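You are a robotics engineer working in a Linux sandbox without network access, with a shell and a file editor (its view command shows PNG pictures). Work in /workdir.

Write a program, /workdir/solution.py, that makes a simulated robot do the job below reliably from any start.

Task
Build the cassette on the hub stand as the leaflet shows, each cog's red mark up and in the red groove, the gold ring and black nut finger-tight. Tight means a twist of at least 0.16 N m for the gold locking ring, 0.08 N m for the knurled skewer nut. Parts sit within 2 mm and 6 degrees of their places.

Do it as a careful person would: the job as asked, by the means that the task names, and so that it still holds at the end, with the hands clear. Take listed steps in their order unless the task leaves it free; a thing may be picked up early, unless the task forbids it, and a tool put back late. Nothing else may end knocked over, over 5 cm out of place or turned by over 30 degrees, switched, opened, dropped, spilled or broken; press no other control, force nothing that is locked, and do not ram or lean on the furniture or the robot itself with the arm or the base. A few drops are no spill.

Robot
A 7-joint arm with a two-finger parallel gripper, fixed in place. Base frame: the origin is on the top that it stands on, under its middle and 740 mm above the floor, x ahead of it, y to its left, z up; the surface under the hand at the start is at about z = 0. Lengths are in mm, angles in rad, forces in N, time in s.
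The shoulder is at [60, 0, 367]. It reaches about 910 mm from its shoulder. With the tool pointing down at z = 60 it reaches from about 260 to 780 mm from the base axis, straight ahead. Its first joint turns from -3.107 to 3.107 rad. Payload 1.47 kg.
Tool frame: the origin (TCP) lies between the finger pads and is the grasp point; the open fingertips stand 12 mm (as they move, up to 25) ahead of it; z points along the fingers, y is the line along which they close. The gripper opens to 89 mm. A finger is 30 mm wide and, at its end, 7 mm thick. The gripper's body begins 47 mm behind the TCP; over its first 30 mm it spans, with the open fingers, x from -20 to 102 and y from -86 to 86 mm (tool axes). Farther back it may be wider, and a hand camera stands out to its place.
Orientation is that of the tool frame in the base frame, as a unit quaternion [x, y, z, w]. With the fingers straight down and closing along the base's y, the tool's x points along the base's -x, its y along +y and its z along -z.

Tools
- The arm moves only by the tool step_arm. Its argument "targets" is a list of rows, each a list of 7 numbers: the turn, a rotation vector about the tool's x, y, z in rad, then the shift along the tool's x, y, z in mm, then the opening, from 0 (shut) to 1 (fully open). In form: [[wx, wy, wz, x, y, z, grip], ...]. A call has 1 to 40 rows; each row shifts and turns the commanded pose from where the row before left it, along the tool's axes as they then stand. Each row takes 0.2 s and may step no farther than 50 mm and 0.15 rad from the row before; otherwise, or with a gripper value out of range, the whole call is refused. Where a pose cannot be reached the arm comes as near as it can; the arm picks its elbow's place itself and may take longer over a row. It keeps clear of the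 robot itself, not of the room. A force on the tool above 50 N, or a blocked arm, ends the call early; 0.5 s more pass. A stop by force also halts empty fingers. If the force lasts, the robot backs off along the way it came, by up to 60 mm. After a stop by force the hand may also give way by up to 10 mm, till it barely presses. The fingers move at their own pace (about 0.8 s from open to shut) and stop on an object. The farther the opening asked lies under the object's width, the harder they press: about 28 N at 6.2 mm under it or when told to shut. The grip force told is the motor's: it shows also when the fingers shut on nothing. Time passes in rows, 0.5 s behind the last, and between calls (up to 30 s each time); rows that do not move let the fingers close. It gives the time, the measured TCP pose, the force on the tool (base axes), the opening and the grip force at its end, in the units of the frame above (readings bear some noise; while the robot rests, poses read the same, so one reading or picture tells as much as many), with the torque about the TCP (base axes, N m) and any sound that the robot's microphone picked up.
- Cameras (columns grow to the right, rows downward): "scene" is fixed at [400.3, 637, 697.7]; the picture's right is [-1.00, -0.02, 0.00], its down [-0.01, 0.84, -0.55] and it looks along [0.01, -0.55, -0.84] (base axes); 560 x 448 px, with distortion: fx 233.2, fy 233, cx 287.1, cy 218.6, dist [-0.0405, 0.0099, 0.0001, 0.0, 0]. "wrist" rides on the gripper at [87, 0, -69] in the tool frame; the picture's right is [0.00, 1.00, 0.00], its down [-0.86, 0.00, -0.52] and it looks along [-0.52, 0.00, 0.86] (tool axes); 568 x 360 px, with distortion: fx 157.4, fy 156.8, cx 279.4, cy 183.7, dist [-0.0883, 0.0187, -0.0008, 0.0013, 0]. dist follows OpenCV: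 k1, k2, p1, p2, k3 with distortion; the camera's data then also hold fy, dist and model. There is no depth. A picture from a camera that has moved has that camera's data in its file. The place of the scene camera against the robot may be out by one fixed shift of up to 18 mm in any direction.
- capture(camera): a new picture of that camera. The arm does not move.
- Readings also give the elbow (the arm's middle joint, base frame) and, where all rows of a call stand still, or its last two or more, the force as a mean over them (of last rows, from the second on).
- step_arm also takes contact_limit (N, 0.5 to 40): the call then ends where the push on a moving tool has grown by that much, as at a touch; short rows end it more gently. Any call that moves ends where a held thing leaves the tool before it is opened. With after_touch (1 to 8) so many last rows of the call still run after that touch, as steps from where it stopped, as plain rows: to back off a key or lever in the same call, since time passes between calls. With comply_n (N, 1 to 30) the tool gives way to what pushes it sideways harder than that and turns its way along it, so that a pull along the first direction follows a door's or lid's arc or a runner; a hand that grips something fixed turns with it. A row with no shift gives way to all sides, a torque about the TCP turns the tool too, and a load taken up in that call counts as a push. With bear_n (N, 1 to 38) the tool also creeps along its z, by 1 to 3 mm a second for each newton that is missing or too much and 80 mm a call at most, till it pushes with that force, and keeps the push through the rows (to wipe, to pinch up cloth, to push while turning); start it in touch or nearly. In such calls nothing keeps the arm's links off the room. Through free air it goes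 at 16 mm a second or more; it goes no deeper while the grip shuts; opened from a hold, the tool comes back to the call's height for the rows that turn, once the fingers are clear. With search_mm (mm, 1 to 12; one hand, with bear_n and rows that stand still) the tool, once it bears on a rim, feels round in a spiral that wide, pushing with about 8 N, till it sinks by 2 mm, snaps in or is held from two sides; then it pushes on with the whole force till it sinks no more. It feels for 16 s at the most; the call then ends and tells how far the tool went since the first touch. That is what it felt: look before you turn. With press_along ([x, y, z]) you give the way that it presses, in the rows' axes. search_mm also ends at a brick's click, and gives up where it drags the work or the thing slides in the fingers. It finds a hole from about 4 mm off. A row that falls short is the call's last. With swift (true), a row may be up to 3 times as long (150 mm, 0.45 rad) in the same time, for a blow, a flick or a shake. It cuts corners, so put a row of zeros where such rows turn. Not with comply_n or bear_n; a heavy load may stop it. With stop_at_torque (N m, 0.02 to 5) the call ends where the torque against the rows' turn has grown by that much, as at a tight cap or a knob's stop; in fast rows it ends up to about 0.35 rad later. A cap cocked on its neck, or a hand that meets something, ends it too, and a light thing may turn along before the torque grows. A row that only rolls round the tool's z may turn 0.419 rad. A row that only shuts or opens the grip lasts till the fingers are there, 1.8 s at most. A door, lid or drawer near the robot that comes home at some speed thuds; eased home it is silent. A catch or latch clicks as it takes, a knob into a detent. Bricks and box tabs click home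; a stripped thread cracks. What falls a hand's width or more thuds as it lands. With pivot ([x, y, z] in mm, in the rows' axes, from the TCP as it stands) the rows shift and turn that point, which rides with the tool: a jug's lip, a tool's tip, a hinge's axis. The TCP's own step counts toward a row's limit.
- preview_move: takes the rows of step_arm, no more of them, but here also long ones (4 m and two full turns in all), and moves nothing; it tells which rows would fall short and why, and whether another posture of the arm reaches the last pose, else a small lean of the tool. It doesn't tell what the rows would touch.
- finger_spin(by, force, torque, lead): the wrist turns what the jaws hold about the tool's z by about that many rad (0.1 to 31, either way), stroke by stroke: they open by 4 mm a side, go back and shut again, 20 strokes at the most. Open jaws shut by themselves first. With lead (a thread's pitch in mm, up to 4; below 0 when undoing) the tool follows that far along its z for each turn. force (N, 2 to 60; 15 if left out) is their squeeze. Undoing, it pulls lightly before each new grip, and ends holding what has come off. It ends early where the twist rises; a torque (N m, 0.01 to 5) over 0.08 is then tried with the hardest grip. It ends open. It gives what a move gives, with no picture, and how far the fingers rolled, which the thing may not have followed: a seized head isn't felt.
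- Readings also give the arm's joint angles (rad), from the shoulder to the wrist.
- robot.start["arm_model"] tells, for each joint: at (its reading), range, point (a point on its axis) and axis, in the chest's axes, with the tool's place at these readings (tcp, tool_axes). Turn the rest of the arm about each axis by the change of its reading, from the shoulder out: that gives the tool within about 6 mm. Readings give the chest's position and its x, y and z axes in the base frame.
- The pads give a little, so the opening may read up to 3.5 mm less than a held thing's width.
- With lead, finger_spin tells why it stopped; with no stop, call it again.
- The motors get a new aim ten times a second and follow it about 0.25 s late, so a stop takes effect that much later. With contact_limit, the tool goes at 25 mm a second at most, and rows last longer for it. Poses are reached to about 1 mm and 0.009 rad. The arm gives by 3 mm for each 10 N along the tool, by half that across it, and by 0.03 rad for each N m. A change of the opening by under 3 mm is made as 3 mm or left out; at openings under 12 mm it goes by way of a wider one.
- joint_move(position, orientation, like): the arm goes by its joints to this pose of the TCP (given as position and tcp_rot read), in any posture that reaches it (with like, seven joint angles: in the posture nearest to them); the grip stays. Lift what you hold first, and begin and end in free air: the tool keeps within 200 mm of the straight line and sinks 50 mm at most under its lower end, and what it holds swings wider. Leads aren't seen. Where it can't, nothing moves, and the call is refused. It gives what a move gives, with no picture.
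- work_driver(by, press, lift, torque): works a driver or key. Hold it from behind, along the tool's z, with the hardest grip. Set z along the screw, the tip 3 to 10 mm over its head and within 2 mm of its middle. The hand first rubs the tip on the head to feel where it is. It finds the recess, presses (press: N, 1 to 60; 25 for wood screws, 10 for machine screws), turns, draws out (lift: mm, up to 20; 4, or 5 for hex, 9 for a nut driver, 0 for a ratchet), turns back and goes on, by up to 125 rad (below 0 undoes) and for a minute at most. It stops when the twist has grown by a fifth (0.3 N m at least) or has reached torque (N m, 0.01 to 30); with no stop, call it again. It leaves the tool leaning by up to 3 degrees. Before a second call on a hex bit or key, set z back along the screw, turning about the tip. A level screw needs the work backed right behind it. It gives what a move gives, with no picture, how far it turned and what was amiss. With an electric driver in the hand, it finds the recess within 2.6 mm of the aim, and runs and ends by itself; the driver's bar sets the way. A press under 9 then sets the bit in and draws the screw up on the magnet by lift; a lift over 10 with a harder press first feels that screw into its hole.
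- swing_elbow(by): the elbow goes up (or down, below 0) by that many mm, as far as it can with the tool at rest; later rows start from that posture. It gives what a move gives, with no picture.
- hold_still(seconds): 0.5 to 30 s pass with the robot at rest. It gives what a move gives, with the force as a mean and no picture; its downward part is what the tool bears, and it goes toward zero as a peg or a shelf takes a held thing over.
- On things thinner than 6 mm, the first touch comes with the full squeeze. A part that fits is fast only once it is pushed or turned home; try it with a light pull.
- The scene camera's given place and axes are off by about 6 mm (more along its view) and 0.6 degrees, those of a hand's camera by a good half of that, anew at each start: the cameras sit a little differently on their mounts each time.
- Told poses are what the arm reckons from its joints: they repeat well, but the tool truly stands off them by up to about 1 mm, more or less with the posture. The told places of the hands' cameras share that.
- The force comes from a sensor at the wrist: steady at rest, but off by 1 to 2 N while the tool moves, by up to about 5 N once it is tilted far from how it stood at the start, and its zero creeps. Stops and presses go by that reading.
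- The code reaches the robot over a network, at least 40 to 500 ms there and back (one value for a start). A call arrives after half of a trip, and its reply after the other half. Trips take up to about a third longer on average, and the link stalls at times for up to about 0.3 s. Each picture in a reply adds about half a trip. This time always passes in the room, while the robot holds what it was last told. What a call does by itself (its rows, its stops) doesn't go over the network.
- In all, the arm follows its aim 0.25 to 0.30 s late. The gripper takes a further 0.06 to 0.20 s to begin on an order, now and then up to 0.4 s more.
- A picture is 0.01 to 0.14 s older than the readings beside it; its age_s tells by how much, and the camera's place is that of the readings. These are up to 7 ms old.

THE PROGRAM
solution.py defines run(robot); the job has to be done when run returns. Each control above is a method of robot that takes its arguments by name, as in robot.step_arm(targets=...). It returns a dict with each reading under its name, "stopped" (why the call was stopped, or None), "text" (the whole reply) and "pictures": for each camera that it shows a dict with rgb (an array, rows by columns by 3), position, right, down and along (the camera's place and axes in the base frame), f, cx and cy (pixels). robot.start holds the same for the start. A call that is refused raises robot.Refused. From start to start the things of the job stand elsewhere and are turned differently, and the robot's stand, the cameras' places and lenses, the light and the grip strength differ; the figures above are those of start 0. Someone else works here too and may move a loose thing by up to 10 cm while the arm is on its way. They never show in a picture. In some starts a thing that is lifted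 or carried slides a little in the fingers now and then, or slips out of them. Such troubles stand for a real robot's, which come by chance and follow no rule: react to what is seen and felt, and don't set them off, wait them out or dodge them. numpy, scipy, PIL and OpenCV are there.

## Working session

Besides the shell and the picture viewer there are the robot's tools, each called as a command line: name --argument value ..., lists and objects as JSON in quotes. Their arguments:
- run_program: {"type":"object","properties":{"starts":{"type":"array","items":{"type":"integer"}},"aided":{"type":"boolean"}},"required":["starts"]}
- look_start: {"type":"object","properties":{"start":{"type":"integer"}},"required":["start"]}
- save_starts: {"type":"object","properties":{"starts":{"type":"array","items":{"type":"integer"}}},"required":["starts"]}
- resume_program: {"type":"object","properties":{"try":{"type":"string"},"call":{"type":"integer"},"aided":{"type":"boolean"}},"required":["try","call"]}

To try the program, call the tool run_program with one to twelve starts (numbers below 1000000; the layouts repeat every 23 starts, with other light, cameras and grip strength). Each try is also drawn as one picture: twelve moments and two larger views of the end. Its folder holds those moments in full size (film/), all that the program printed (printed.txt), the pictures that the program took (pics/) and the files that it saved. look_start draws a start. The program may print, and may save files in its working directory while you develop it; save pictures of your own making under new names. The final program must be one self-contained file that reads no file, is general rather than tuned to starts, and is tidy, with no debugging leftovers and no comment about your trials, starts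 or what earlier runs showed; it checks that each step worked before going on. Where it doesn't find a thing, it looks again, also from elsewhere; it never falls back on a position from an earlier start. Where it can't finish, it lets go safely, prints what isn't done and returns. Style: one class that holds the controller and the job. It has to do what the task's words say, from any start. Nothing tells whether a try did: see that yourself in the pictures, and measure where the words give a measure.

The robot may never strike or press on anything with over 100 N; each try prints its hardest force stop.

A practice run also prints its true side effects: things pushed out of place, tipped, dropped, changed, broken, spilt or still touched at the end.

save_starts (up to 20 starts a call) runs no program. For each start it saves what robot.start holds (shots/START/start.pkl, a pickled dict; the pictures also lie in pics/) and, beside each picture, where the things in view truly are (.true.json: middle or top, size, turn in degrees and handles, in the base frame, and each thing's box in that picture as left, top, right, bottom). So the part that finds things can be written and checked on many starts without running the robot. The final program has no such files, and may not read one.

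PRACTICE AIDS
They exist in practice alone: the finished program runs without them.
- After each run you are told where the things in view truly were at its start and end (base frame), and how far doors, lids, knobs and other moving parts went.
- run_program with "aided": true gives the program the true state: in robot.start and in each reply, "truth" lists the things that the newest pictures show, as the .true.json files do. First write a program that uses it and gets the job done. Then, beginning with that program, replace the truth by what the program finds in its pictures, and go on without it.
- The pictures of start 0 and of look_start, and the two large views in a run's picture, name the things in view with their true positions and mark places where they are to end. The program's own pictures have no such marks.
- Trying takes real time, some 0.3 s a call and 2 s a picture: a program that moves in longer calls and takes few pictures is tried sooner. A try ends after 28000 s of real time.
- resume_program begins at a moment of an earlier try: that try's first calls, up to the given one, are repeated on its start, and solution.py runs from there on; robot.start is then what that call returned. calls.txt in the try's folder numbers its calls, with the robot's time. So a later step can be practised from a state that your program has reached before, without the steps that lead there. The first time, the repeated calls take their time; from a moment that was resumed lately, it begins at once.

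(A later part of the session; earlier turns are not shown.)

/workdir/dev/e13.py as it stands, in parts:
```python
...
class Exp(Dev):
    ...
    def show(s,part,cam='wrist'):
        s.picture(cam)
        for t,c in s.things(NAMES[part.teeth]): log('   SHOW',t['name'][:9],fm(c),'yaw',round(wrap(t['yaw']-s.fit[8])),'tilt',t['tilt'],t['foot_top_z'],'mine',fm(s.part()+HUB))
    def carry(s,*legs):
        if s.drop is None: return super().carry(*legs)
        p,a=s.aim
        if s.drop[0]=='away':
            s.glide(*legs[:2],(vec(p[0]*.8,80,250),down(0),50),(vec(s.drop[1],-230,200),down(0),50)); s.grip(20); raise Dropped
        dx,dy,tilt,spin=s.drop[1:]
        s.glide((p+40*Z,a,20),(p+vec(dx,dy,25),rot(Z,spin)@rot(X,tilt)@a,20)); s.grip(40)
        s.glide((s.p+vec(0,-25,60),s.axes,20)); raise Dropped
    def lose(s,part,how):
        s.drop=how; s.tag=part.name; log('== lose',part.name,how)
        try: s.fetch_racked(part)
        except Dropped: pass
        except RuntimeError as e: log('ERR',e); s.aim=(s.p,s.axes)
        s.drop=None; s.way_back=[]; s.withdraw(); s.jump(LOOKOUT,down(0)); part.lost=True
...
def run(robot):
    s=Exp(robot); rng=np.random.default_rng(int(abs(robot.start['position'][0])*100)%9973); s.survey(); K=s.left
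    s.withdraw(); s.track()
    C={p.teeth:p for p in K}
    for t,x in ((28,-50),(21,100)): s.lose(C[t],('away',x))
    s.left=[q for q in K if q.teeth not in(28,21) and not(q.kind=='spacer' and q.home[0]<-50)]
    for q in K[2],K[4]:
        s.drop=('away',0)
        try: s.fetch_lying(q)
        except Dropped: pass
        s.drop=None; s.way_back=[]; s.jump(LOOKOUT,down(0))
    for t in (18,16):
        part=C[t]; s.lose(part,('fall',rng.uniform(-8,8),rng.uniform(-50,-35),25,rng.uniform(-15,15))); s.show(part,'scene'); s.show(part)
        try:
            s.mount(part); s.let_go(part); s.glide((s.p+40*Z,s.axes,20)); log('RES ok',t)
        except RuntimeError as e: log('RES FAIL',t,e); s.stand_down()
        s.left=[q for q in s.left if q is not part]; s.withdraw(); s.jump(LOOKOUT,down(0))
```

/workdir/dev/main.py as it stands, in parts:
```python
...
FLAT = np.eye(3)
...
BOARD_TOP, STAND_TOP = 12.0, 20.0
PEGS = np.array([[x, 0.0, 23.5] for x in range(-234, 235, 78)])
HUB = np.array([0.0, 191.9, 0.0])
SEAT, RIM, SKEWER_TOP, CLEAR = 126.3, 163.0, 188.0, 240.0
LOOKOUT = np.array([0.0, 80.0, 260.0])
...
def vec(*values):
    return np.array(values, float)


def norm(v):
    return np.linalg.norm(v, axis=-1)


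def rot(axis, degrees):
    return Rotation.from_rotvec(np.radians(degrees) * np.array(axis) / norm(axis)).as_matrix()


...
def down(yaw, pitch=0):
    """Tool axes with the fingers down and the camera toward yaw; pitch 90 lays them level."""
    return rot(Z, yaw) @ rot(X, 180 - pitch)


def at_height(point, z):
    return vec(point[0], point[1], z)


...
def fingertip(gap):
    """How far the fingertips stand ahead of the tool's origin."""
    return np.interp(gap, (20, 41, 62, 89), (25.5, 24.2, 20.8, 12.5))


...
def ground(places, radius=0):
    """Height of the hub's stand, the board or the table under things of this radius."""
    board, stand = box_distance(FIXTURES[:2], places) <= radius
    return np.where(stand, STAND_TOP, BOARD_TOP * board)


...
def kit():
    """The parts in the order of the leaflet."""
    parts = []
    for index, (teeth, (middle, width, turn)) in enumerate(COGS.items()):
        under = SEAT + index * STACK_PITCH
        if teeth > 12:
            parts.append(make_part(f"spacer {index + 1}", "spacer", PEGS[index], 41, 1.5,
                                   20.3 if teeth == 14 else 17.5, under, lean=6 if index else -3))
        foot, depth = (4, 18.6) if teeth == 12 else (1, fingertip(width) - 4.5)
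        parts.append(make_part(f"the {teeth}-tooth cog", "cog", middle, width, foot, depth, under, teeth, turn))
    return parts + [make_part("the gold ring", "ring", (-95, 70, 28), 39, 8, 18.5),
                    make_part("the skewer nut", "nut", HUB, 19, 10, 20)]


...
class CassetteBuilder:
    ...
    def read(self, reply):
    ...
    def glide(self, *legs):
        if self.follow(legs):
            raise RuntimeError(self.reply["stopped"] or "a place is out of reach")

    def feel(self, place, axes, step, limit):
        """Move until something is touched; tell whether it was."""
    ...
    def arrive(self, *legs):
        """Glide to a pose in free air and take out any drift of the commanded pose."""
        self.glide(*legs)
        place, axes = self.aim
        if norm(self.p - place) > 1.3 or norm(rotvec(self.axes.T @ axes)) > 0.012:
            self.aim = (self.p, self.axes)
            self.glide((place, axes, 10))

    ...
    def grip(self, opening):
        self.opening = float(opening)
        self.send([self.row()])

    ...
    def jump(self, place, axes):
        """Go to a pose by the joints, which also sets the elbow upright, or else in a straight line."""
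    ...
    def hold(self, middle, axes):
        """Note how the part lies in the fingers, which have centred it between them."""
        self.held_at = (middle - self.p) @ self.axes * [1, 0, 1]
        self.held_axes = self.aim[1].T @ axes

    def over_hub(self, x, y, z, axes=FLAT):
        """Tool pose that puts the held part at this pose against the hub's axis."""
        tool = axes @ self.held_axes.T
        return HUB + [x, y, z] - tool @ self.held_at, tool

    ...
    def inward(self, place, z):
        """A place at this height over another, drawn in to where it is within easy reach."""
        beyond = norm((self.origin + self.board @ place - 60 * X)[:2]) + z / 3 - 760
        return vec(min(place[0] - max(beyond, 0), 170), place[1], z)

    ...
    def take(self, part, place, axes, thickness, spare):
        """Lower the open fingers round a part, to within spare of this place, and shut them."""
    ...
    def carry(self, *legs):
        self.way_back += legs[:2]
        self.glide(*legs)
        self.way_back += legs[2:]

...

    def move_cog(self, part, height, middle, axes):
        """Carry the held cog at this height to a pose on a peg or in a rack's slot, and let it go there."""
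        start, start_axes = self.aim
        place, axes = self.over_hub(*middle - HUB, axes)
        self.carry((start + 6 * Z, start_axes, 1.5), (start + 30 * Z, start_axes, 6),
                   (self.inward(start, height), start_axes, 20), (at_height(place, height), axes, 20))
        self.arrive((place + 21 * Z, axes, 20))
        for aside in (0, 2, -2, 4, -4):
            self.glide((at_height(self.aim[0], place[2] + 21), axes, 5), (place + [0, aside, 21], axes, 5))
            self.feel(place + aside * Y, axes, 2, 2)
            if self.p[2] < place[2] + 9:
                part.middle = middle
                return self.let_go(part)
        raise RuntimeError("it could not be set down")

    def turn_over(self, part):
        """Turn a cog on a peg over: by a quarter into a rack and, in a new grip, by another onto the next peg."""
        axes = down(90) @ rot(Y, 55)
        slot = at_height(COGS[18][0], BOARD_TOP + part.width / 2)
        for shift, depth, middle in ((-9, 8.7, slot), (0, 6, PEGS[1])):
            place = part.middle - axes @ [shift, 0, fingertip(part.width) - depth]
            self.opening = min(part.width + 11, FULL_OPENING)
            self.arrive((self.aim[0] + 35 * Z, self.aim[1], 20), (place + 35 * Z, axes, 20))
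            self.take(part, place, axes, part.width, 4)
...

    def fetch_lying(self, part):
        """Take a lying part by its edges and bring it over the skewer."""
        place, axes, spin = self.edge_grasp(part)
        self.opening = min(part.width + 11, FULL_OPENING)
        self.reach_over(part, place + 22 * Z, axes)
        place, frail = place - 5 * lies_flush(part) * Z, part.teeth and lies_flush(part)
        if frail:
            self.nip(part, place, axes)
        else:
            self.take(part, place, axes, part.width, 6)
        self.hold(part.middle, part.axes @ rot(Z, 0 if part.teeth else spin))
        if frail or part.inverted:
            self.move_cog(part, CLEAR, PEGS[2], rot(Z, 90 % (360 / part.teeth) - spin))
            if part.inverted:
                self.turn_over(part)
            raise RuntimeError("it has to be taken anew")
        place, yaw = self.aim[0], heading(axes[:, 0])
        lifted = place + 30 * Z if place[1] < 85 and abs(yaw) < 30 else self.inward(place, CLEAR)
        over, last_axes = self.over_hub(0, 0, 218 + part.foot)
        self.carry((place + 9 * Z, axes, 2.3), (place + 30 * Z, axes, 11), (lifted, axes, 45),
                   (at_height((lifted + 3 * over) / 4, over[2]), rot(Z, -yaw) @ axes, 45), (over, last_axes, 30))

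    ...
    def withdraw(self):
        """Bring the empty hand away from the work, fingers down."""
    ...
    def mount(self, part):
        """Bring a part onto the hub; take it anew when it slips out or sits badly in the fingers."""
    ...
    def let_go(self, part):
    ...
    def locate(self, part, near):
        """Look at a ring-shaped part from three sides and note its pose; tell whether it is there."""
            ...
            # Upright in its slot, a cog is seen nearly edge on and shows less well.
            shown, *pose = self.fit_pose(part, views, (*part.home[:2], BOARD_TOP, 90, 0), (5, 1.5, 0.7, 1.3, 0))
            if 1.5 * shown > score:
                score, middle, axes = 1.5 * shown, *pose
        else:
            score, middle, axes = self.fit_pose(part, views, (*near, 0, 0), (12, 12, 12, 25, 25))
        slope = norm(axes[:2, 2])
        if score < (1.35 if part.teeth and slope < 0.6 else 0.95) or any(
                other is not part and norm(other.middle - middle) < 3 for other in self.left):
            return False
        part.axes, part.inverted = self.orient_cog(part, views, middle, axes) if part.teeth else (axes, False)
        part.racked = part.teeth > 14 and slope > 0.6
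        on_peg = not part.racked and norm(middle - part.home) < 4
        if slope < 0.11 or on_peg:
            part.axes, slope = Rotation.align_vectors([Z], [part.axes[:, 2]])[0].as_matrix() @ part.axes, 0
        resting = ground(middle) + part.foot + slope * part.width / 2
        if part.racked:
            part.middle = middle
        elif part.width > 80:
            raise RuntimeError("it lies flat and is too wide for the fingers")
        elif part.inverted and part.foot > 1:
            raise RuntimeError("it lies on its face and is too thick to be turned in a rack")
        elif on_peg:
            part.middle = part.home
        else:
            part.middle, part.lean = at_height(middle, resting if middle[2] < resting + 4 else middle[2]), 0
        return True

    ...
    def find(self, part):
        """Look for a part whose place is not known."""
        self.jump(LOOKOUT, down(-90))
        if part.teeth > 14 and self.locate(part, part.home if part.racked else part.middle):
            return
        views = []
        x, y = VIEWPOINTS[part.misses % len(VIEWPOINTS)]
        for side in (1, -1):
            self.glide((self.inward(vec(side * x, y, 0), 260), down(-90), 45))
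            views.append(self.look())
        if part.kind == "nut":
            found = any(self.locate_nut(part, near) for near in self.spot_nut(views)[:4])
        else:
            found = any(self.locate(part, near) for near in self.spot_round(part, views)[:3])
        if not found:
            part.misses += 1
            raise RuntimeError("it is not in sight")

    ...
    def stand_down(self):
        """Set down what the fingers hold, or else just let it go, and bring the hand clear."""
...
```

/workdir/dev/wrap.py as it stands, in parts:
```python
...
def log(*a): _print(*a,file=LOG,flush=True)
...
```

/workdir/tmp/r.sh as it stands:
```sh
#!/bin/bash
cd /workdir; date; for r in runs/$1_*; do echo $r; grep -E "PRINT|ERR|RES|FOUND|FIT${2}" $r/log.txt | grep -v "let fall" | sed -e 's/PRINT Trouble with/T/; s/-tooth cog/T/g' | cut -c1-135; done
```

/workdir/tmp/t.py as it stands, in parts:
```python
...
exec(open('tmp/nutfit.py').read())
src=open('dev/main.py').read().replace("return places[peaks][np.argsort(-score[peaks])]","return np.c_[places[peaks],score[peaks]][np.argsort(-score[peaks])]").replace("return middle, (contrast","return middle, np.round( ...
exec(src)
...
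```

```bash
cd /workdir && for n in 176 177 179 182 184 186; do sed -n '/== the 16/,$p' runs/062_start$n/log.txt | grep -E "^FIT|^FOUND" | awk '/^FIT/{s=s" "$2} /^FOUND/{print s, $2,$3,$4, ($0~/sixteen/)?"TRUE":"?"; s=""}' | tr '\n' '|'; echo; done; sed -n '/== the 16/,$p' runs/062_start184/log.txt | sed -n '/FOUND/,$p' | head -48 | cut -c1-150
```

```text
 2.67 0.63 (194.5 109.5 23.1) TRUE| 2.51 1.11 (197.3 80.3 34.2) ?| 2.52 1.14 (197.4 80.2 30.1) ?| 2.44 1.11 (196.3 83.7 19.3) ?| 2.47 1.09 (198.9 81.8 30.6) ?| 2.49 1.11 (198.8 81.8 30.7) ?|
 2.37 0.6 (198.9 108.4 22.8) TRUE| 1.58 (-201.4 165.2 35.7) ?| 1.67 (-197.3 164.7 51.0) ?| 1.56 (-196.8 164.9 51.3) ?| 1.53 (-196.7 164.7 51.5) ?| 1.54 (-197.2 164.8 50.8) ?|
 2.65 0.51 (198.4 108.9 22.5) TRUE| 1.45 (-67.3 5.5 37.2) ?| 1.44 (-64.7 10.6 47.9) ?| 1.19 0.49 3.53 (-205.9 116.2 27.5) TRUE| 2.57 (-76.5 -0.1 30.5) ?| 2.59 (-76.7 -0.2 30.7) ?|
 2.51 0.61 (195.7 107.1 23.0) ?| 1.06 1.43 (-212.9 157.6 28.3) ?| 1.47 (-204.2 164.3 49.0) ?| 1.57 (-207.3 172.9 73.1) ?| 1.53 (-200.5 177.0 93.8) ?|
 2.47 0.55 (195.2 112.3 21.0) TRUE| 3.48 (-77.4 0.2 22.6) TRUE| 3.42 (-78.1 0.0 23.0) TRUE| 3.39 (-78.5 -0.4 22.9) TRUE| 3.42 (-78.5 -0.3 22.8) TRUE| 3.38 (-78.8 -0.3 23.0) TRUE|
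 2.63 0.67 (193.6 106.1 23.0) TRUE| 1.15 (-76.1 10.2 51.4) ?| 1.33 0.63 3.54 (-201.7 118.7 26.7) TRUE| 1.12 1.6 (-212.3 188.4 44.2) ?|
FOUND (195.2 112.3 21.0) n (-0.04 0.23 0.97) mark (0.23 0.95 -0.21) ['sixteen t(196.2 112.6 21.0) yaw 168 tilt 166']
138 284s reach_over P(165.5 157.2 270.4) e(-0.3 -0.2 0.4) F(-0.1 -0.6 0.0)  g 79.6  stops so far: 1
139 287s reach_over/jump P(168.7 115.6 270.7)  F(0.8 -0.8 -0.8)  g 79.6  stops so far: 1
140 296s reach_over/feel P(193.4 115.8 56.1) e(-1.2 0.3 -0.8) F(0.8 -0.7 -0.5)  g 79.6  stops so far: 1
141 297s reach_over P(193.3 115.9 55.9) e(-1.3 0.3 -1.0) F(0.6 -0.7 -0.5)  g 79.6  stops so far: 1
142 298s reach_over P(194.5 116.1 57.2) e(-0.1 0.5 0.3) F(0.6 -0.4 -0.6)  g 79.6  stops so far: 1
143 300s take/feel P(195.5 115.5 34.8) e(0.8 -0.1 -0.1) F(0.7 -0.7 -0.5)  g 79.6  stops so far: 1
144 302s take/grip P(195.3 115.6 34.7) e(0.7 0.0 -0.2) F(0.7 -0.8 -0.6)  g 76.4  stops so far: 1
145 303s take/grip P(195.3 115.6 34.6) e(0.7 0.0 -0.3) F(0.6 -0.8 -0.6)  g 73.6  stops so far: 1
146 304s take/grip P(195.3 115.6 34.6) e(0.7 0.0 -0.3) F(0.6 -0.8 -0.7)  g 70.4  stops so far: 1
147 306s take/grip P(195.3 115.6 34.8) e(0.7 0.0 -0.1) F(0.6 -0.9 -0.4)  g 68.4  stops so far: 1
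   SHOW sixteen t (196.2 112.6 21.0) yaw 168 tilt 166 [10.0, 32.0] mine (195.9 112.4 21.0)
149 313s carry P(-78.0 0.5 238.7) e(-0.1 0.5 -1.3) F(0.0 -0.7 -0.5)  g 68.4  stops so far: 1
150 316s move_cog P(-77.8 0.3 58.0) e(0.1 0.3 -0.7) F(-0.1 0.1 -1.0)  g 68.4  stops so far: 1
151 317s move_cog P(-77.9 0.3 58.3) e(0.1 0.3 -0.4) F(-0.1 -0.3 -0.6)  g 68.4  stops so far: 1
152 320s move_cog/feel P(-77.9 0.3 39.5)  F(-0.5 -0.3 -0.2)  g 68.4 STOP stops so far: 1
153 321s let_go/grip P(-77.9 0.3 39.5) e(0.0 0.0 0.0) F(-0.4 -0.3 0.0)  g 76.0  stops so far: 1
   SHOW sixteen t (-77.2 1.5 23.0) yaw -112 tilt 180 [22.0, 24.0] mine (-77.9 0.3 25.3)
Q (0.48 0.52 0.02 2.35 -0.04 0.27 -0.19)
155 325s turn_over P(-77.4 -3.1 71.3) e(0.6 -0.0 -0.3) F(-2.3 -1.3 1.7)  g 79.2  stops so far: 1
156 328s take/feel P(-78.3 -3.7 36.5) e(-0.3 -0.6 -0.1) F(-2.5 -1.2 1.7)  g 79.2  stops so far: 1
157 330s take/grip P(-78.1 -3.6 36.6) e(-0.1 -0.5 -0.0) F(-2.4 -1.2 1.6)  g 76.0  stops so far: 1
158 331s take/grip P(-78.1 -3.6 36.6) e(-0.1 -0.5 -0.0) F(-2.4 -1.2 1.6)  g 73.2  stops so far: 1
159 333s take/grip P(-78.1 -3.6 36.6) e(-0.1 -0.5 -0.0) F(-2.4 -1.2 1.6)  g 70.0  stops so far: 1
160 334s take/grip P(-78.0 -3.7 36.7) e(-0.0 -0.6 0.1) F(-2.4 -1.7 1.8)  g 68.4  stops so far: 1
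   SHOW sixteen t (-77.2 1.5 23.0) yaw -112 tilt 180 [22.0, 24.0] mine (-78.1 -0.0 23.5)
162 340s carry P(-205.6 170.1 115.5) e(-0.6 -1.1 0.5) F(2.0 -0.8 -1.9)  g 68.4  stops so far: 1
163 341s move_cog P(-205.7 170.7 71.2) e(-0.7 -0.5 0.2) F(1.5 -0.8 -2.0)  g 68.4  stops so far: 1
164 342s move_cog P(-205.7 170.2 71.3) e(-0.7 -1.0 0.3) F(1.8 -1.0 -1.7)  g 68.4  stops so far: 1
165 344s move_cog/feel P(-205.9 170.0 67.3)  F(1.8 -0.9 -0.8)  g 68.4 STOP stops so far: 1
166 345s move_cog P(-204.3 173.5 70.8) e(0.7 0.4 -0.2) F(2.0 -0.9 -1.6)  g 68.4  stops so far: 1
167 347s move_cog/feel P(-204.6 173.3 67.0)  F(2.0 -0.7 -0.8)  g 68.4 STOP stops so far: 1
168 348s move_cog P(-205.4 169.4 71.4) e(-0.4 0.2 0.4) F(2.0 -0.7 -1.7)  g 68.4  stops so far: 1
169 349s move_cog/feel P(-205.6 168.8 67.1)  F(1.7 -0.5 -0.9)  g 68.4 STOP stops so far: 1
170 351s move_cog P(-204.7 175.5 70.8) e(0.3 0.3 -0.2) F(2.0 -0.9 -1.9)  g 68.4  stops so far: 1
171 352s move_cog/feel P(-204.2 176.0 66.9)  F(2.0 -0.9 -1.0)  g 68.4 STOP stops so far: 1
172 354s move_cog P(-204.9 166.6 71.2) e(0.1 -0.6 0.2) F(1.8 -0.9 -1.6)  g 68.4  stops so far: 1
173 355s move_cog/feel P(-205.0 166.8 67.0)  F(1.8 -0.5 -0.6)  g 68.4 STOP stops so far: 1
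PRINT Trouble with the 16-tooth cog: it could not be set down
174 356s mount/grip P(-205.0 166.8 67.0) e(-0.1 -0.1 0.0) F(1.8 -0.5 -0.9)  g 68.4  stops so far: 1
175 360s put_back P(-77.0 -3.2 66.0) e(1.0 0.5 -0.7) F(-2.6 -1.1 1.6)  g 68.4  stops so far: 1
176 363s put_back/feel P(-76.5 -2.6 39.0)  F(-2.5 -1.3 2.3)  g 68.4 STOP stops so far: 1
177 365s put_back/grip P(-76.5 -2.6 38.9) e(0.0 0.0 -0.1) F(-2.3 -1.3 2.0)  g 78.4  stops so far: 1
178 366s put_back P(-78.5 -4.5 62.0) e(-0.5 -0.8 0.3) F(-2.4 -1.2 2.0)  g 78.4  stops so far: 1
179 368s withdraw P(-78.6 -4.0 240.6) e(-0.6 -0.3 0.6) F(-2.3 -1.2 2.1)  g 78.4  stops so far: 1
180 373s track/jump P(-0.0 79.3 260.0)  F(-0.2 -0.1 0.1)  g 78.4  stops so far: 1
181 375s track/grip P(-0.1 79.4 259.8) e(-0.1 -0.6 -0.2) F(-0.2 -0.1 0.1)  g 88.8  stops so far: 1
MOVE (0.14 -0.25 0.02)
```

```bash
cd /workdir && for n in 176 177; do sed -n '/== the 16/,$p' runs/062_start$n/log.txt | sed -n '/FOUND/,/PRINT/p' | sed '/PRINT/q' | tail -12 | cut -c1-170; echo; done
```

```text
213 394s reach_over P(155.7 157.8 270.2) e(0.2 0.3 0.2) F(0.2 0.0 0.2)  g 79.6 
214 396s reach_over/jump P(159.2 113.4 270.4)  F(0.0 0.0 0.2)  g 79.6 
215 405s reach_over/feel P(192.6 113.6 58.5) e(-0.9 0.0 -0.2) F(0.2 0.0 0.2)  g 79.6 
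216 406s reach_over P(192.4 113.6 58.4) e(-1.1 0.0 -0.3) F(0.1 0.1 0.2)  g 79.6 
217 408s take/feel P(192.4 113.8 37.1) e(-1.1 0.2 0.4) F(0.1 -0.1 0.4)  g 79.6 
218 409s take/grip P(192.4 113.9 37.1) e(-1.1 0.3 0.4) F(0.2 -0.1 0.1)  g 76.8 
219 410s take/grip P(192.3 113.9 37.0) e(-1.2 0.3 0.3) F(0.3 -0.1 0.1)  g 73.6 
220 412s take/grip P(192.3 113.9 37.0) e(-1.2 0.3 0.3) F(0.2 -0.1 0.1)  g 69.5 
221 413s take/grip P(192.4 113.9 37.1) e(-1.1 0.3 0.4) F(0.2 -0.1 0.2)  g 68.3 
   SHOW sixteen t (192.9 109.9 21.0) yaw 177 tilt 166 [10.0, 32.0] mine (193.7 109.2 23.1)
223 420s carry P(-79.4 0.2 239.8)  F(0.4 -0.2 0.3)  g 61.5 STOP heard: thud stopped in row 31: the held thing left the tool; =M
PRINT Trouble with the 16-tooth cog: stopped in row 31: the held thing left the tool; the commanded pose is now the measured one

236 454s take/grip P(-77.6 -2.7 36.4) e(0.4 0.4 -0.2) F(0.1 1.0 0.2)  g 68.0 
   SHOW sixteen t (-78.3 0.0 23.0) yaw -114 tilt 180 [22.0, 24.0] mine (-77.6 -0.0 23.5)
238 460s carry P(-205.8 171.7 114.3) e(-0.8 0.8 -0.7) F(-0.1 0.7 -1.1)  g 68.0 
239 461s move_cog P(-204.4 173.0 75.6) e(0.6 2.1 5.6) F(-4.2 1.8 28.8)  g 70.0 
240 462s move_cog P(-204.5 173.4 69.7) e(0.5 2.5 -0.3) F(-4.1 6.7 28.0)  g 72.8 
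241 463s move_cog P(-204.6 173.4 69.7) e(0.4 2.5 -0.3) F(-3.7 6.1 27.0)  g 72.8 
242 465s move_cog/feel P(-204.3 171.6 54.6)  F(0.1 2.2 -0.8)  g 76.3 STOP
243 466s let_go/grip P(-205.6 169.3 54.6) e(-1.3 -2.3 0.0) F(-0.0 1.1 -0.4)  g 84.5 
   SHOW sixteen t (-209.9 117.5 27.0) yaw -128 tilt 177 [24.0, 31.0] mine (-205.5 156.5 51.7)
Q (-1.35 -0.58 2.22 2.78 0.06 0.41 -0.90)
245 470s turn_over P(-205.7 160.4 89.2)  F(-0.3 0.2 -0.2)  g 79.2 STOP stops so far: 1 stopped in row 8: the arm was blocked (arm near the robot's body); =M
PRINT Trouble with the 16-tooth cog: stopped in row 8: the arm was blocked (arm near the robot's body); the commanded pose is now the measured one
```

```bash
cd /workdir && python - <<'E'
s=open('dev/main.py').read()
old=s[s.index('    def move_cog(self'):s.index('    def fetch_lying(self')]
new='''    def move_cog(self, part, height, middle, axes):
        """Carry the held cog at this height to another pose and let it go there."""
        start, start_axes = self.aim
        place, axes = self.over_hub(*middle - HUB, axes)
        self.carry((start + 6 * Z, start_axes, 1.5), (start + 30 * Z, start_axes, 6),
                   (self.inward(start, height), start_axes, 20), (at_height(place, height), down(0), 20))
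        self.arrive((place + 22 * Z, axes, 20))
        self.feel(place, axes, 2, 2)
        if self.p[2] > place[2] + 16:
            raise RuntimeError("there is no room to set it down")
        self.let_go(part)

    def turn_over(self, part):
        """Take the cog from the spare peg and stand it beside that, past upright, so that it tips onto it."""
        axes = down(90) @ rot(Y, 60)
        place = SPARE_PEG - axes @ [-9, 0, fingertip(part.width) - 10]
        part.middle = SPARE_PEG
        self.arrive((self.aim[0] + 35 * Z, self.aim[1], 20), (place + 35 * Z, axes, 20))
        self.take(part, place, axes, part.width, 4)
        self.hold(SPARE_PEG, FLAT)
        self.move_cog(part, 130, vec(SPARE_PEG[0], 26, BOARD_TOP + part.width / 2), rot(Z, 180) @ rot(X, -100))

'''
s=s.replace(old,new)
s=s.replace("self.move_cog(part, CLEAR, PEGS[2],","self.move_cog(part, CLEAR, SPARE_PEG,")
s=s.replace("HUB = np.array([0.0, 191.9, 0.0])\n","SPARE_PEG = PEGS[2]\nHUB = np.array([0.0, 191.9, 0.0])\n")
s=s.replace('''        elif part.inverted and part.foot > 1:
            raise RuntimeError("it lies on its face and is too thick to be turned in a rack")
''','')
s=s.replace("resting = ground(middle) + part.foot + slope","resting = ground(middle) + (1 if part.inverted else part.foot) + slope")
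s=s.replace("if part.teeth > 14 and self.locate(part, part.home if part.racked else part.middle):","if part.racked and self.locate(part, part.home):")
s=s.replace("other is not part and norm(other.middle - middle) < 3 for","other is not part and norm((other.middle - middle)[:2]) < 6 for")
s=s.replace("(1, fingertip(width) - 4.5)","(1, fingertip(width) - (4.5 if teeth == 14 else 6.5))")
open('dev/main.py','w').write(s)
e=open('dev/e13.py').read()
e=e.replace("s.grip(20); raise Dropped","s.grip(60); raise Dropped")
e=e[:e.index("    for t,x in ((28")]+'''    s.left=[q for q in K if q is not K[4]]
    s.drop=('away',0)
    try: s.fetch_lying(K[4])
    except (Dropped,RuntimeError): pass
    s.drop=None; s.way_back=[]; s.jump(LOOKOUT,down(0))
    for t in (18,16,rng.choice([14,12])):
        part=C[t]
        if t>14: s.lose(part,('fall',rng.uniform(-8,8),rng.uniform(-42,-25),25,rng.uniform(-15,15))); s.show(part,'scene'); s.show(part)
        else: part.inverted=True
        try:
            s.mount(part); s.let_go(part); s.glide((s.p+40*Z,s.axes,20)); log('RES ok',t)
        except RuntimeError as e: log('RES FAIL',t,e); s.stand_down(); return
        s.left=[q for q in s.left if q is not part]; s.withdraw(); s.jump(LOOKOUT,down(0))
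    s.jump(vec(0,-100,400),down(-90)@rot(Y,60))
'''
open('dev/e13.py','w').write(e)
E
cat dev/main.py dev/wrap.py dev/e13.py > solution.py; python -m py_compile solution.py; awk 'length>120' dev/main.py
for f in runs/03[07]_*/log.txt runs/053_*/log.txt runs/036_start134/log.txt; do grep -E "^==|^FIT|^FOUND" $f | awk '/^==/{p=$3} /^FIT/{s=s" "$2} /^FOUND/{if (p~/^1/) print p, s, $8; s=""}' ; done | tr '\n' '|'
```

```text
12-tooth  3.54 0.96)|12-tooth  3.11 1.00)|14-tooth  2.91 0.96)|14-tooth  2.9 0.97)|14-tooth  1.53 0.75 1.23 0.75 1.24 2.69 0.97)|14-tooth  1.09 1.06 3.44 1.00)|14-tooth  3.06 0.96)|12-tooth  3.43 1.00)|1  1.21 0.94)|14-tooth  2.58 0.98)|14-tooth  2.62 0.98)|14-tooth  1.2 0.33 1.18 0.52 0.94 0.97 1.22 0.32 1.18 0.48 0.98 0.97 2.77 0.96)|14-tooth  2.79 0.96)|12-tooth  0.93 0.47 1.29 1.18 0.98 0.94 0.51 1.26 1.04 1.0 3.23 1.00)|14-tooth  2.88 0.97)|1  1.55 0.94)|14-tooth  2.98 0.96)|14-tooth  2.95 0.97)|110  2.83 1.00)|110  2.9 1.00)|110  3.22 1.00)|16-tooth  1.58 1.32 -0.00)|14-tooth  3.46 0.97)|
```

run_program --starts '[176,186,177,184,179,182]' --aided true

```text
start 176: the program ran to its end; ended at 708 s after 378 calls; force stops 0; side effects: cog spacer on the floor; picture: runs/063_start176/film.png
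truly, at the start (base frame, mm): cog spacer middle [333.0, -81.0, 24.0], turned -2.0 degrees; thirty two tooth cog middle [779.0, 158.0, 78.0], turned 178.0 degrees; cog spacer middle [411.0, -83.0, 24.0], turned -2.0 degrees; twenty eight tooth cog middle [369.0, 170.0, 70.0], turned 178.0 degrees; cog spacer middle [489.0, -86.0, 24.0], turned -2.0 degrees; twenty four tooth cog middle [777.0, 112.0, 62.0], turned 178.0 degrees; cog spacer middle [567.0, -88.0, 24.0], turned -2.0 degrees; twenty one tooth cog middle [367.0, 123.0, 56.0], turned 178.0 degrees; cog spacer middle [645.0, -90.0, 24.0], turned -2.0 degrees; eighteen tooth cog middle [366.0, 76.0, 50.0], turned 178.0 degrees; cog spacer middle [723.0, -92.0, 24.0], turned -2.0 degrees; sixteen tooth cog middle [776.0, 65.0, 46.0], turned 178.0 degrees; fourteen tooth cog middle [769.0, -13.0, 21.0], turned -27.0 degrees; twelve tooth cog middle [369.0, -2.0, 22.0], turned 38.0 degrees; gold locking ring middle [474.0, -15.0, 25.0], turned -2.0 degrees; knurled skewer nut middle [526.0, -7.0, 22.0], turned -109.0 degrees
truly, at the end (base frame, mm): cog spacer middle [333.0, -81.0, 24.0], turned -2.0 degrees; thirty two tooth cog middle [779.0, 158.0, 79.0], turned 178.0 degrees; cog spacer middle [411.0, -83.0, 24.0], turned -2.0 degrees; twenty eight tooth cog middle [369.0, 170.0, 70.0], turned 178.0 degrees; twenty four tooth cog middle [777.0, 112.0, 62.0], turned 178.0 degrees; cog spacer middle [567.0, -88.0, 24.0], turned -2.0 degrees; twenty one tooth cog middle [367.0, 123.0, 56.0], turned 178.0 degrees; cog spacer middle [645.0, -90.0, 24.0], turned -2.0 degrees; eighteen tooth cog middle [572.0, 104.0, 127.0], turned -1.0 degrees; cog spacer middle [723.0, -92.0, 24.0], turned -2.0 degrees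; sixteen tooth cog middle [572.0, 104.0, 129.0], turned -1.0 degrees; fourteen tooth cog middle [572.0, 104.0, 131.0], turned -2.0 degrees; twelve tooth cog middle [369.0, -2.0, 22.0], turned 39.0 degrees; gold locking ring middle [472.0, -12.0, 26.0], turned 1.0 degrees; knurled skewer nut middle [591.0, -26.0, 22.0], turned -110.0 degrees

start 186: the program ran to its end; ended at 664 s after 346 calls; force stops 0; side effects: cog spacer on the floor; picture: runs/063_start186/film.png
truly, at the start (base frame, mm): cog spacer middle [296.0, -106.0, 24.0], turned -4.0 degrees; thirty two tooth cog middle [752.0, 115.0, 78.0], turned 176.0 degrees; cog spacer middle [374.0, -111.0, 24.0], turned -4.0 degrees; twenty eight tooth cog middle [343.0, 143.0, 70.0], turned 176.0 degrees; cog spacer middle [452.0, -117.0, 24.0], turned -4.0 degrees; twenty four tooth cog middle [748.0, 68.0, 62.0], turned 176.0 degrees; cog spacer middle [529.0, -122.0, 24.0], turned -4.0 degrees; twenty one tooth cog middle [339.0, 97.0, 56.0], turned 176.0 degrees; cog spacer middle [607.0, -128.0, 24.0], turned -4.0 degrees; eighteen tooth cog middle [336.0, 50.0, 50.0], turned 176.0 degrees; cog spacer middle [685.0, -133.0, 24.0], turned -4.0 degrees; sixteen tooth cog middle [745.0, 21.0, 46.0], turned 176.0 degrees; cog spacer middle [763.0, -139.0, 24.0], turned -4.0 degrees; fourteen tooth cog middle [735.0, -56.0, 21.0], turned -29.0 degrees; twelve tooth cog middle [336.0, -28.0, 22.0], turned 36.0 degrees; gold locking ring middle [440.0, -46.0, 25.0], turned -4.0 degrees
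truly, at the end (base frame, mm): cog spacer middle [296.0, -106.0, 24.0], turned -4.0 degrees; thirty two tooth cog middle [752.0, 115.0, 78.0], turned 176.0 degrees; cog spacer middle [374.0, -111.0, 24.0], turned -4.0 degrees; twenty eight tooth cog middle [343.0, 143.0, 70.0], turned 176.0 degrees; twenty four tooth cog middle [748.0, 68.0, 62.0], turned 176.0 degrees; cog spacer middle [529.0, -122.0, 24.0], turned -4.0 degrees; twenty one tooth cog middle [339.0, 97.0, 56.0], turned 176.0 degrees; cog spacer middle [607.0, -128.0, 24.0], turned -4.0 degrees; eighteen tooth cog middle [543.0, 69.0, 127.0], turned -5.0 degrees; cog spacer middle [685.0, -133.0, 24.0], turned -4.0 degrees; sixteen tooth cog middle [543.0, 69.0, 129.0], turned -4.0 degrees; cog spacer middle [763.0, -139.0, 24.0], turned -4.0 degrees; fourteen tooth cog middle [543.0, 70.0, 131.0], turned -4.0 degrees; twelve tooth cog middle [336.0, -28.0, 22.0], turned 36.0 degrees; gold locking ring middle [439.0, -35.0, 23.0], turned -4.0 degrees; knurled skewer nut middle [564.0, -69.0, 22.0], turned 147.0 degrees

start 177: the program ran to its end; ended at 617 s after 313 calls; force stops 0; side effects: cog spacer on the floor; picture: runs/063_start177/film.png
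truly, at the start (base frame, mm): cog spacer middle [287.0, -101.0, 24.0], turned 6.0 degrees; thirty two tooth cog middle [696.0, 197.0, 78.0], turned -174.0 degrees; cog spacer middle [364.0, -93.0, 24.0], turned 6.0 degrees; twenty eight tooth cog middle [288.0, 152.0, 70.0], turned -174.0 degrees; cog spacer middle [442.0, -84.0, 24.0], turned 6.0 degrees; twenty four tooth cog middle [701.0, 150.0, 62.0], turned -174.0 degrees; cog spacer middle [520.0, -76.0, 24.0], turned 6.0 degrees; twenty one tooth cog middle [293.0, 105.0, 56.0], turned -174.0 degrees; cog spacer middle [597.0, -67.0, 24.0], turned 6.0 degrees; eighteen tooth cog middle [299.0, 59.0, 50.0], turned -174.0 degrees; cog spacer middle [675.0, -59.0, 24.0], turned 6.0 degrees; sixteen tooth cog middle [706.0, 104.0, 46.0], turned -174.0 degrees; cog spacer middle [752.0, -50.0, 24.0], turned 6.0 degrees; fourteen tooth cog middle [710.0, 26.0, 21.0], turned -19.0 degrees; twelve tooth cog middle [312.0, -18.0, 22.0], turned 46.0 degrees; gold locking ring middle [417.0, -17.0, 25.0], turned 6.0 degrees
truly, at the end (base frame, mm): cog spacer middle [287.0, -101.0, 24.0], turned 6.0 degrees; thirty two tooth cog middle [696.0, 197.0, 78.0], turned -174.0 degrees; cog spacer middle [364.0, -93.0, 24.0], turned 6.0 degrees; twenty eight tooth cog middle [288.0, 152.0, 70.0], turned -174.0 degrees; twenty four tooth cog middle [701.0, 150.0, 62.0], turned -174.0 degrees; cog spacer middle [520.0, -76.0, 24.0], turned 6.0 degrees; twenty one tooth cog middle [293.0, 105.0, 56.0], turned -174.0 degrees; cog spacer middle [597.0, -67.0, 24.0], turned 6.0 degrees; eighteen tooth cog middle [498.0, 115.0, 127.0], turned 7.0 degrees; cog spacer middle [675.0, -59.0, 24.0], turned 6.0 degrees; sixteen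 tooth cog middle [499.0, 115.0, 129.0], turned 7.0 degrees; cog spacer middle [752.0, -50.0, 24.0], turned 6.0 degrees; fourteen tooth cog middle [498.0, 115.0, 131.0], turned 7.0 degrees; twelve tooth cog middle [312.0, -18.0, 22.0], turned 46.0 degrees; gold locking ring middle [414.0, -14.0, 26.0], turned 16.0 degrees; knurled skewer nut middle [576.0, -116.0, 10.0], turned -167.0 degrees

start 184: the program ran to its end; ended at 858 s after 423 calls; force stops 0; side effects: cog spacer on the floor; picture: runs/063_start184/film.png
truly, at the start (base frame, mm): cog spacer middle [322.0, 107.0, 24.0], turned 41.0 degrees; thirty two tooth cog middle [486.0, 586.0, 78.0], turned -139.0 degrees; cog spacer middle [381.0, 159.0, 24.0], turned 41.0 degrees; twenty eight tooth cog middle [178.0, 316.0, 70.0], turned -139.0 degrees; cog spacer middle [440.0, 210.0, 24.0], turned 41.0 degrees; twenty four tooth cog middle [517.0, 551.0, 62.0], turned -139.0 degrees; cog spacer middle [498.0, 262.0, 24.0], turned 41.0 degrees; twenty one tooth cog middle [209.0, 280.0, 56.0], turned -139.0 degrees; cog spacer middle [557.0, 313.0, 24.0], turned 41.0 degrees; eighteen tooth cog middle [240.0, 245.0, 50.0], turned -139.0 degrees; cog spacer middle [615.0, 365.0, 24.0], turned 41.0 degrees; sixteen tooth cog middle [548.0, 515.0, 46.0], turned -139.0 degrees; cog spacer middle [674.0, 416.0, 24.0], turned 41.0 degrees; fourteen tooth cog middle [596.0, 454.0, 21.0], turned 16.0 degrees; twelve tooth cog middle [295.0, 190.0, 22.0], turned 81.0 degrees; gold locking ring middle [381.0, 251.0, 25.0], turned 41.0 degrees
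truly, at the end (base frame, mm): cog spacer middle [322.0, 107.0, 24.0], turned 41.0 degrees; thirty two tooth cog middle [486.0, 586.0, 79.0], turned -139.0 degrees; cog spacer middle [381.0, 159.0, 24.0], turned 41.0 degrees; twenty eight tooth cog middle [178.0, 316.0, 70.0], turned -139.0 degrees; twenty four tooth cog middle [517.0, 551.0, 62.0], turned -139.0 degrees; cog spacer middle [498.0, 262.0, 24.0], turned 41.0 degrees; twenty one tooth cog middle [209.0, 280.0, 56.0], turned -139.0 degrees; cog spacer middle [557.0, 313.0, 24.0], turned 41.0 degrees; eighteen tooth cog middle [372.0, 406.0, 127.0], turned 42.0 degrees; cog spacer middle [615.0, 365.0, 24.0], turned 41.0 degrees; sixteen tooth cog middle [372.0, 406.0, 129.0], turned 41.0 degrees; cog spacer middle [674.0, 416.0, 24.0], turned 41.0 degrees; fourteen tooth cog middle [596.0, 454.0, 21.0], turned 16.0 degrees; twelve tooth cog middle [370.0, 411.0, 162.0], turned 36.0 degrees; gold locking ring middle [377.0, 253.0, 26.0], turned 43.0 degrees; knurled skewer nut middle [267.0, 364.0, 22.0], turned 62.0 degrees

start 179: the program ran to its end; ended at 573 s after 287 calls; force stops 0; side effects: cog spacer on the floor; picture: runs/063_start179/film.png
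truly, at the start (base frame, mm): cog spacer middle [347.0, -181.0, 24.0], turned 3.0 degrees; thirty two tooth cog middle [772.0, 93.0, 78.0], turned -177.0 degrees; cog spacer middle [425.0, -177.0, 24.0], turned 3.0 degrees; twenty eight tooth cog middle [363.0, 72.0, 70.0], turned -177.0 degrees; cog spacer middle [503.0, -173.0, 24.0], turned 3.0 degrees; twenty four tooth cog middle [775.0, 47.0, 62.0], turned -177.0 degrees; cog spacer middle [581.0, -169.0, 24.0], turned 3.0 degrees; twenty one tooth cog middle [365.0, 25.0, 56.0], turned -177.0 degrees; cog spacer middle [659.0, -165.0, 24.0], turned 3.0 degrees; eighteen tooth cog middle [368.0, -22.0, 50.0], turned -177.0 degrees; cog spacer middle [736.0, -161.0, 24.0], turned 3.0 degrees; sixteen tooth cog middle [777.0, 0.0, 46.0], turned -177.0 degrees; cog spacer middle [814.0, -156.0, 24.0], turned 3.0 degrees; fourteen tooth cog middle [776.0, -78.0, 21.0], turned -22.0 degrees; twelve tooth cog middle [377.0, -99.0, 22.0], turned 43.0 degrees; gold locking ring middle [482.0, -104.0, 25.0], turned 3.0 degrees
truly, at the end (base frame, mm): cog spacer middle [347.0, -181.0, 24.0], turned 3.0 degrees; thirty two tooth cog middle [772.0, 93.0, 79.0], turned -177.0 degrees; cog spacer middle [425.0, -177.0, 24.0], turned 3.0 degrees; twenty eight tooth cog middle [363.0, 72.0, 70.0], turned -177.0 degrees; twenty four tooth cog middle [774.0, 47.0, 62.0], turned -177.0 degrees; cog spacer middle [581.0, -169.0, 24.0], turned 3.0 degrees; twenty one tooth cog middle [365.0, 25.0, 56.0], turned -177.0 degrees; cog spacer middle [659.0, -165.0, 24.0], turned 3.0 degrees; eighteen tooth cog middle [571.0, 23.0, 127.0], turned 3.0 degrees; cog spacer middle [736.0, -161.0, 24.0], turned 3.0 degrees; sixteen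 tooth cog middle [786.0, -44.0, 21.0], turned -175.0 degrees; cog spacer middle [814.0, -156.0, 24.0], turned 3.0 degrees; fourteen tooth cog middle [776.0, -78.0, 21.0], turned -22.0 degrees; twelve tooth cog middle [377.0, -105.0, 23.0], turned 44.0 degrees; gold locking ring middle [480.0, -94.0, 23.0], turned 3.0 degrees; knurled skewer nut middle [608.0, -76.0, 22.0], turned -6.0 degrees

start 182: the program ran to its end; ended at 688 s after 340 calls; force stops 0; side effects: cog spacer on the floor; picture: runs/063_start182/film.png
truly, at the start (base frame, mm): cog spacer middle [334.0, 78.0, 24.0], turned 39.0 degrees; thirty two tooth cog middle [518.0, 550.0, 78.0], turned -141.0 degrees; cog spacer middle [395.0, 127.0, 24.0], turned 39.0 degrees; twenty eight tooth cog middle [199.0, 292.0, 70.0], turned -141.0 degrees; cog spacer middle [456.0, 176.0, 24.0], turned 39.0 degrees; twenty four tooth cog middle [547.0, 513.0, 62.0], turned -141.0 degrees; cog spacer middle [516.0, 225.0, 24.0], turned 39.0 degrees; twenty one tooth cog middle [228.0, 255.0, 56.0], turned -141.0 degrees; cog spacer middle [577.0, 274.0, 24.0], turned 39.0 degrees; eighteen tooth cog middle [258.0, 219.0, 50.0], turned -141.0 degrees; cog spacer middle [638.0, 323.0, 24.0], turned 39.0 degrees; sixteen tooth cog middle [577.0, 477.0, 46.0], turned -141.0 degrees; cog spacer middle [698.0, 372.0, 24.0], turned 39.0 degrees; fourteen tooth cog middle [622.0, 413.0, 21.0], turned 14.0 degrees; twelve tooth cog middle [311.0, 162.0, 22.0], turned 79.0 degrees; gold locking ring middle [399.0, 220.0, 25.0], turned 39.0 degrees
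truly, at the end (base frame, mm): cog spacer middle [332.0, 79.0, 24.0], turned 39.0 degrees; thirty two tooth cog middle [517.0, 550.0, 79.0], turned -141.0 degrees; cog spacer middle [393.0, 128.0, 24.0], turned 39.0 degrees; twenty eight tooth cog middle [196.0, 295.0, 70.0], turned -141.0 degrees; twenty four tooth cog middle [546.0, 513.0, 62.0], turned -141.0 degrees; cog spacer middle [515.0, 225.0, 24.0], turned 39.0 degrees; twenty one tooth cog middle [226.0, 258.0, 56.0], turned -141.0 degrees; cog spacer middle [575.0, 274.0, 24.0], turned 39.0 degrees; eighteen tooth cog middle [394.0, 375.0, 127.0], turned 38.0 degrees; cog spacer middle [636.0, 323.0, 24.0], turned 39.0 degrees; sixteen tooth cog middle [394.0, 375.0, 129.0], turned 38.0 degrees; fourteen tooth cog middle [395.0, 375.0, 160.0], turned 39.0 degrees; twelve tooth cog middle [307.0, 163.0, 22.0], turned 82.0 degrees; gold locking ring middle [392.0, 224.0, 25.0], turned 40.0 degrees; knurled skewer nut middle [529.0, 390.0, 22.0], turned -44.0 degrees
```

```bash
cd /workdir && tmp/r.sh 063 NONE | sed -e 's/ mark ([^)]*)//'
```

```text
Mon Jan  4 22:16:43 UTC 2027
runs/063_start176
FOUND (-202.7 160.5 47.5) n (-0.03 -0.46 0.89) []
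T the 18T: the fingers did not get it
FOUND (-206.8 92.2 25.7) n (-0.00 -0.00 1.00) ['eighteen (-206.7 92.8 26.0) yaw -178 tilt 180', 'twelve to(-200
T the 18T: it has to be taken anew
FOUND (-77.1 -5.7 23.5) n (0.05 -0.27 0.96) ['eighteen (-77.0 -5.9 22.0) yaw -41 tilt 16']
RES ok 18
FOUND (205.9 121.6 25.8) n (0.04 -0.11 0.99) ['sixteen t(205.7 121.6 26.0) yaw -171 tilt 175']
T the 16T: it has to be taken anew
FOUND (-77.9 -0.3 23.2) n (0.00 0.00 1.00) ['sixteen t(-78.2 0.1 23.0) yaw 65 tilt 0']
RES ok 16
T the 14T: it has to be taken anew
FOUND (-79.1 6.4 22.6) n (-0.03 0.32 0.95) ['fourteen (-79.3 6.1 22.0) yaw -179 tilt 162']
T the 14T: it has to be taken anew
FOUND (-84.2 6.8 22.1) n (-0.19 0.24 0.95) ['fourteen (-84.4 6.9 22.0) yaw -113 tilt 18']
RES ok 14
runs/063_start177
FOUND (-201.8 132.7 27.3) n (-0.00 -0.00 1.00) ['eighteen (-201.2 132.8 28.0) yaw 176 tilt 177']
T the 18T: it has to be taken anew
FOUND (-78.0 -1.6 23.7) n (-0.00 -0.00 1.00) ['eighteen (-77.6 -2.0 24.0) yaw -99 tilt 4']
T the 18T: stopped in row 13: the held thing left the tool; the commanded pose is now the measured one
FOUND (-33.1 111.1 23.8) n (-0.01 -0.28 0.96) ['eighteen (-32.6 110.6 24.0) yaw -72 tilt 16']
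RES ok 18
FOUND (200.1 112.0 22.4) n (0.01 0.27 0.96) ['sixteen t(200.0 111.4 21.0) yaw 170 tilt 166']
T the 16T: it has to be taken anew
FOUND (-74.5 -0.0 19.9) n (0.20 0.02 0.98) ['sixteen t(-74.4 -0.4 23.0) yaw -86 tilt 12']
RES ok 16
T the 14T: stopped in row 16: the held thing left the tool; the commanded pose is now the measured one
FOUND (164.1 68.0 19.6) n (-0.21 -0.05 0.98) ['fourteen (163.9 68.2 19.0) yaw -16 tilt 11']
RES ok 14
runs/063_start179
FOUND (-209.2 135.5 22.3) n (0.03 -0.24 0.97) ['eighteen (-209.5 135.1 24.0) yaw 180 tilt 163']
T the 18T: it has to be taken anew
FOUND (-78.2 -0.3 22.9) n (0.00 0.00 1.00) ['eighteen (-78.4 -0.1 23.0) yaw 83 tilt 0']
RES ok 18
FOUND (211.1 113.6 21.2) n (0.08 0.22 0.97) ['sixteen t(210.9 112.8 21.0) yaw -178 tilt 167']
T the 16T: the fingers met something beside it
FOUND (211.1 113.5 22.0) n (0.10 0.24 0.97) ['sixteen t(210.9 112.8 21.0) yaw -178 tilt 167']
T the 16T: the fingers met something beside it
FOUND (211.2 113.7 21.7) n (0.11 0.23 0.97) ['sixteen t(210.9 112.8 21.0) yaw -178 tilt 167']
T the 16T: the fingers met something beside it
FOUND (211.3 113.8 22.0) n (0.11 0.24 0.96) ['sixteen t(211.0 113.8 21.0) yaw -178 tilt 167']
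T the 16T: the fingers met something beside it
FOUND (211.1 113.9 22.1) n (0.11 0.24 0.96) ['sixteen t(211.0 113.8 21.0) yaw -178 tilt 167']
T the 16T: the fingers met something beside it
FOUND (210.9 113.7 21.7) n (0.11 0.23 0.97) ['sixteen t(211.0 113.8 21.0) yaw -178 tilt 167']
T the 16T: the fingers met something beside it
RES FAIL 16 the 16T could not be fitted
runs/063_start182
FOUND (-206.3 113.1 23.6) n (-0.06 0.27 0.96) ['eighteen (-207.0 112.5 23.0) yaw 175 tilt 165']
T the 18T: it has to be taken anew
FOUND (-76.7 -0.4 22.8) n (0.12 -0.01 0.99) ['eighteen (-77.0 -0.4 23.0) yaw -77 tilt 8']
RES ok 18
FOUND (197.0 112.8 21.9) n (-0.01 0.26 0.97) ['sixteen t(196.4 112.6 21.0) yaw 162 tilt 166']
T the 16T: it has to be taken anew
FOUND (-73.1 1.3 24.3) n (0.33 0.02 0.94) ['sixteen t(-73.6 0.7 24.0) yaw -63 tilt 18']
RES ok 16
T the 14T: it has to be taken anew
FOUND (-78.9 6.9 22.1) n (-0.04 0.30 0.95) ['fourteen (-78.6 7.3 22.0) yaw 178 tilt 162']
T the 14T: it has to be taken anew
FOUND (-83.7 -0.1 22.8) n (-0.33 -0.00 0.95) ['fourteen (-83.4 -0.4 23.0) yaw -101 tilt 20']
RES ok 14
runs/063_start184
FOUND (-204.8 110.2 24.1) n (-0.05 0.28 0.96) ['eighteen (-203.9 110.2 24.0) yaw 166 tilt 164']
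T the 18T: it has to be taken anew
FOUND (-83.3 0.3 23.5) n (-0.27 0.01 0.96) ['eighteen (-82.0 0.5 23.0) yaw -79 tilt 16']
RES ok 18
FOUND (206.4 115.1 20.8) n (0.03 0.23 0.97) ['sixteen t(207.5 115.0 21.0) yaw 180 tilt 167']
T the 16T: it has to be taken anew
FOUND (-83.0 0.2 22.5) n (-0.28 0.00 0.96) ['sixteen t(-82.0 0.5 23.0) yaw -118 tilt 16']
RES ok 16
T the 12T: it has to be taken anew
FOUND (-80.3 6.1 20.1) n (-0.02 0.27 0.96) ['twelve to(-79.5 6.3 23.0) yaw 154 tilt 160']
T the 12T: it has to be taken anew
FOUND (-78.3 8.3 26.3) n (0.01 0.39 0.92) ['twelve to(-76.8 7.9 22.0) yaw 127 tilt 24']
T the 12T: the fingers did not get it
FOUND (-82.9 8.1 27.5) n (-0.21 0.39 0.90) ['twelve to(-81.0 7.6 23.0) yaw 134 tilt 27']
T the 12T: the fingers did not get it
FOUND (-79.8 9.2 26.5) n (-0.05 0.40 0.91) ['twelve to(-78.3 9.2 23.0) yaw 135 tilt 24']
FOUND (200.8 158.4 32.1) n (0.55 -0.28 0.79) []
T the 12T: it lies out of reach
RES FAIL 12 the 12T could not be fitted
runs/063_start186
FOUND (-200.8 120.0 27.3) n (0.00 0.00 1.00) ['eighteen (-200.0 119.6 27.0) yaw 162 tilt 177']
T the 18T: it has to be taken anew
FOUND (-70.0 -3.7 23.2) n (0.25 -0.09 0.96) ['eighteen (-69.2 -3.6 23.0) yaw -74 tilt 15']
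RES ok 18
FOUND (199.1 121.9 25.1) n (-0.00 -0.11 0.99) ['sixteen t(199.8 121.3 26.0) yaw -174 tilt 175']
T the 16T: it has to be taken anew
FOUND (-83.0 0.3 20.9) n (-0.23 -0.00 0.97) ['sixteen t(-82.5 0.5 23.0) yaw -102 tilt 13']
RES ok 16
T the 14T: it has to be taken anew
FOUND (-79.2 6.3 22.4) n (-0.04 0.31 0.95) ['fourteen (-78.8 5.7 22.0) yaw 180 tilt 162']
T the 14T: it has to be taken anew
FOUND (-81.8 6.1 22.9) n (-0.15 0.30 0.94) ['fourteen (-80.8 5.6 23.0) yaw -108 tilt 20']
RES ok 14
```

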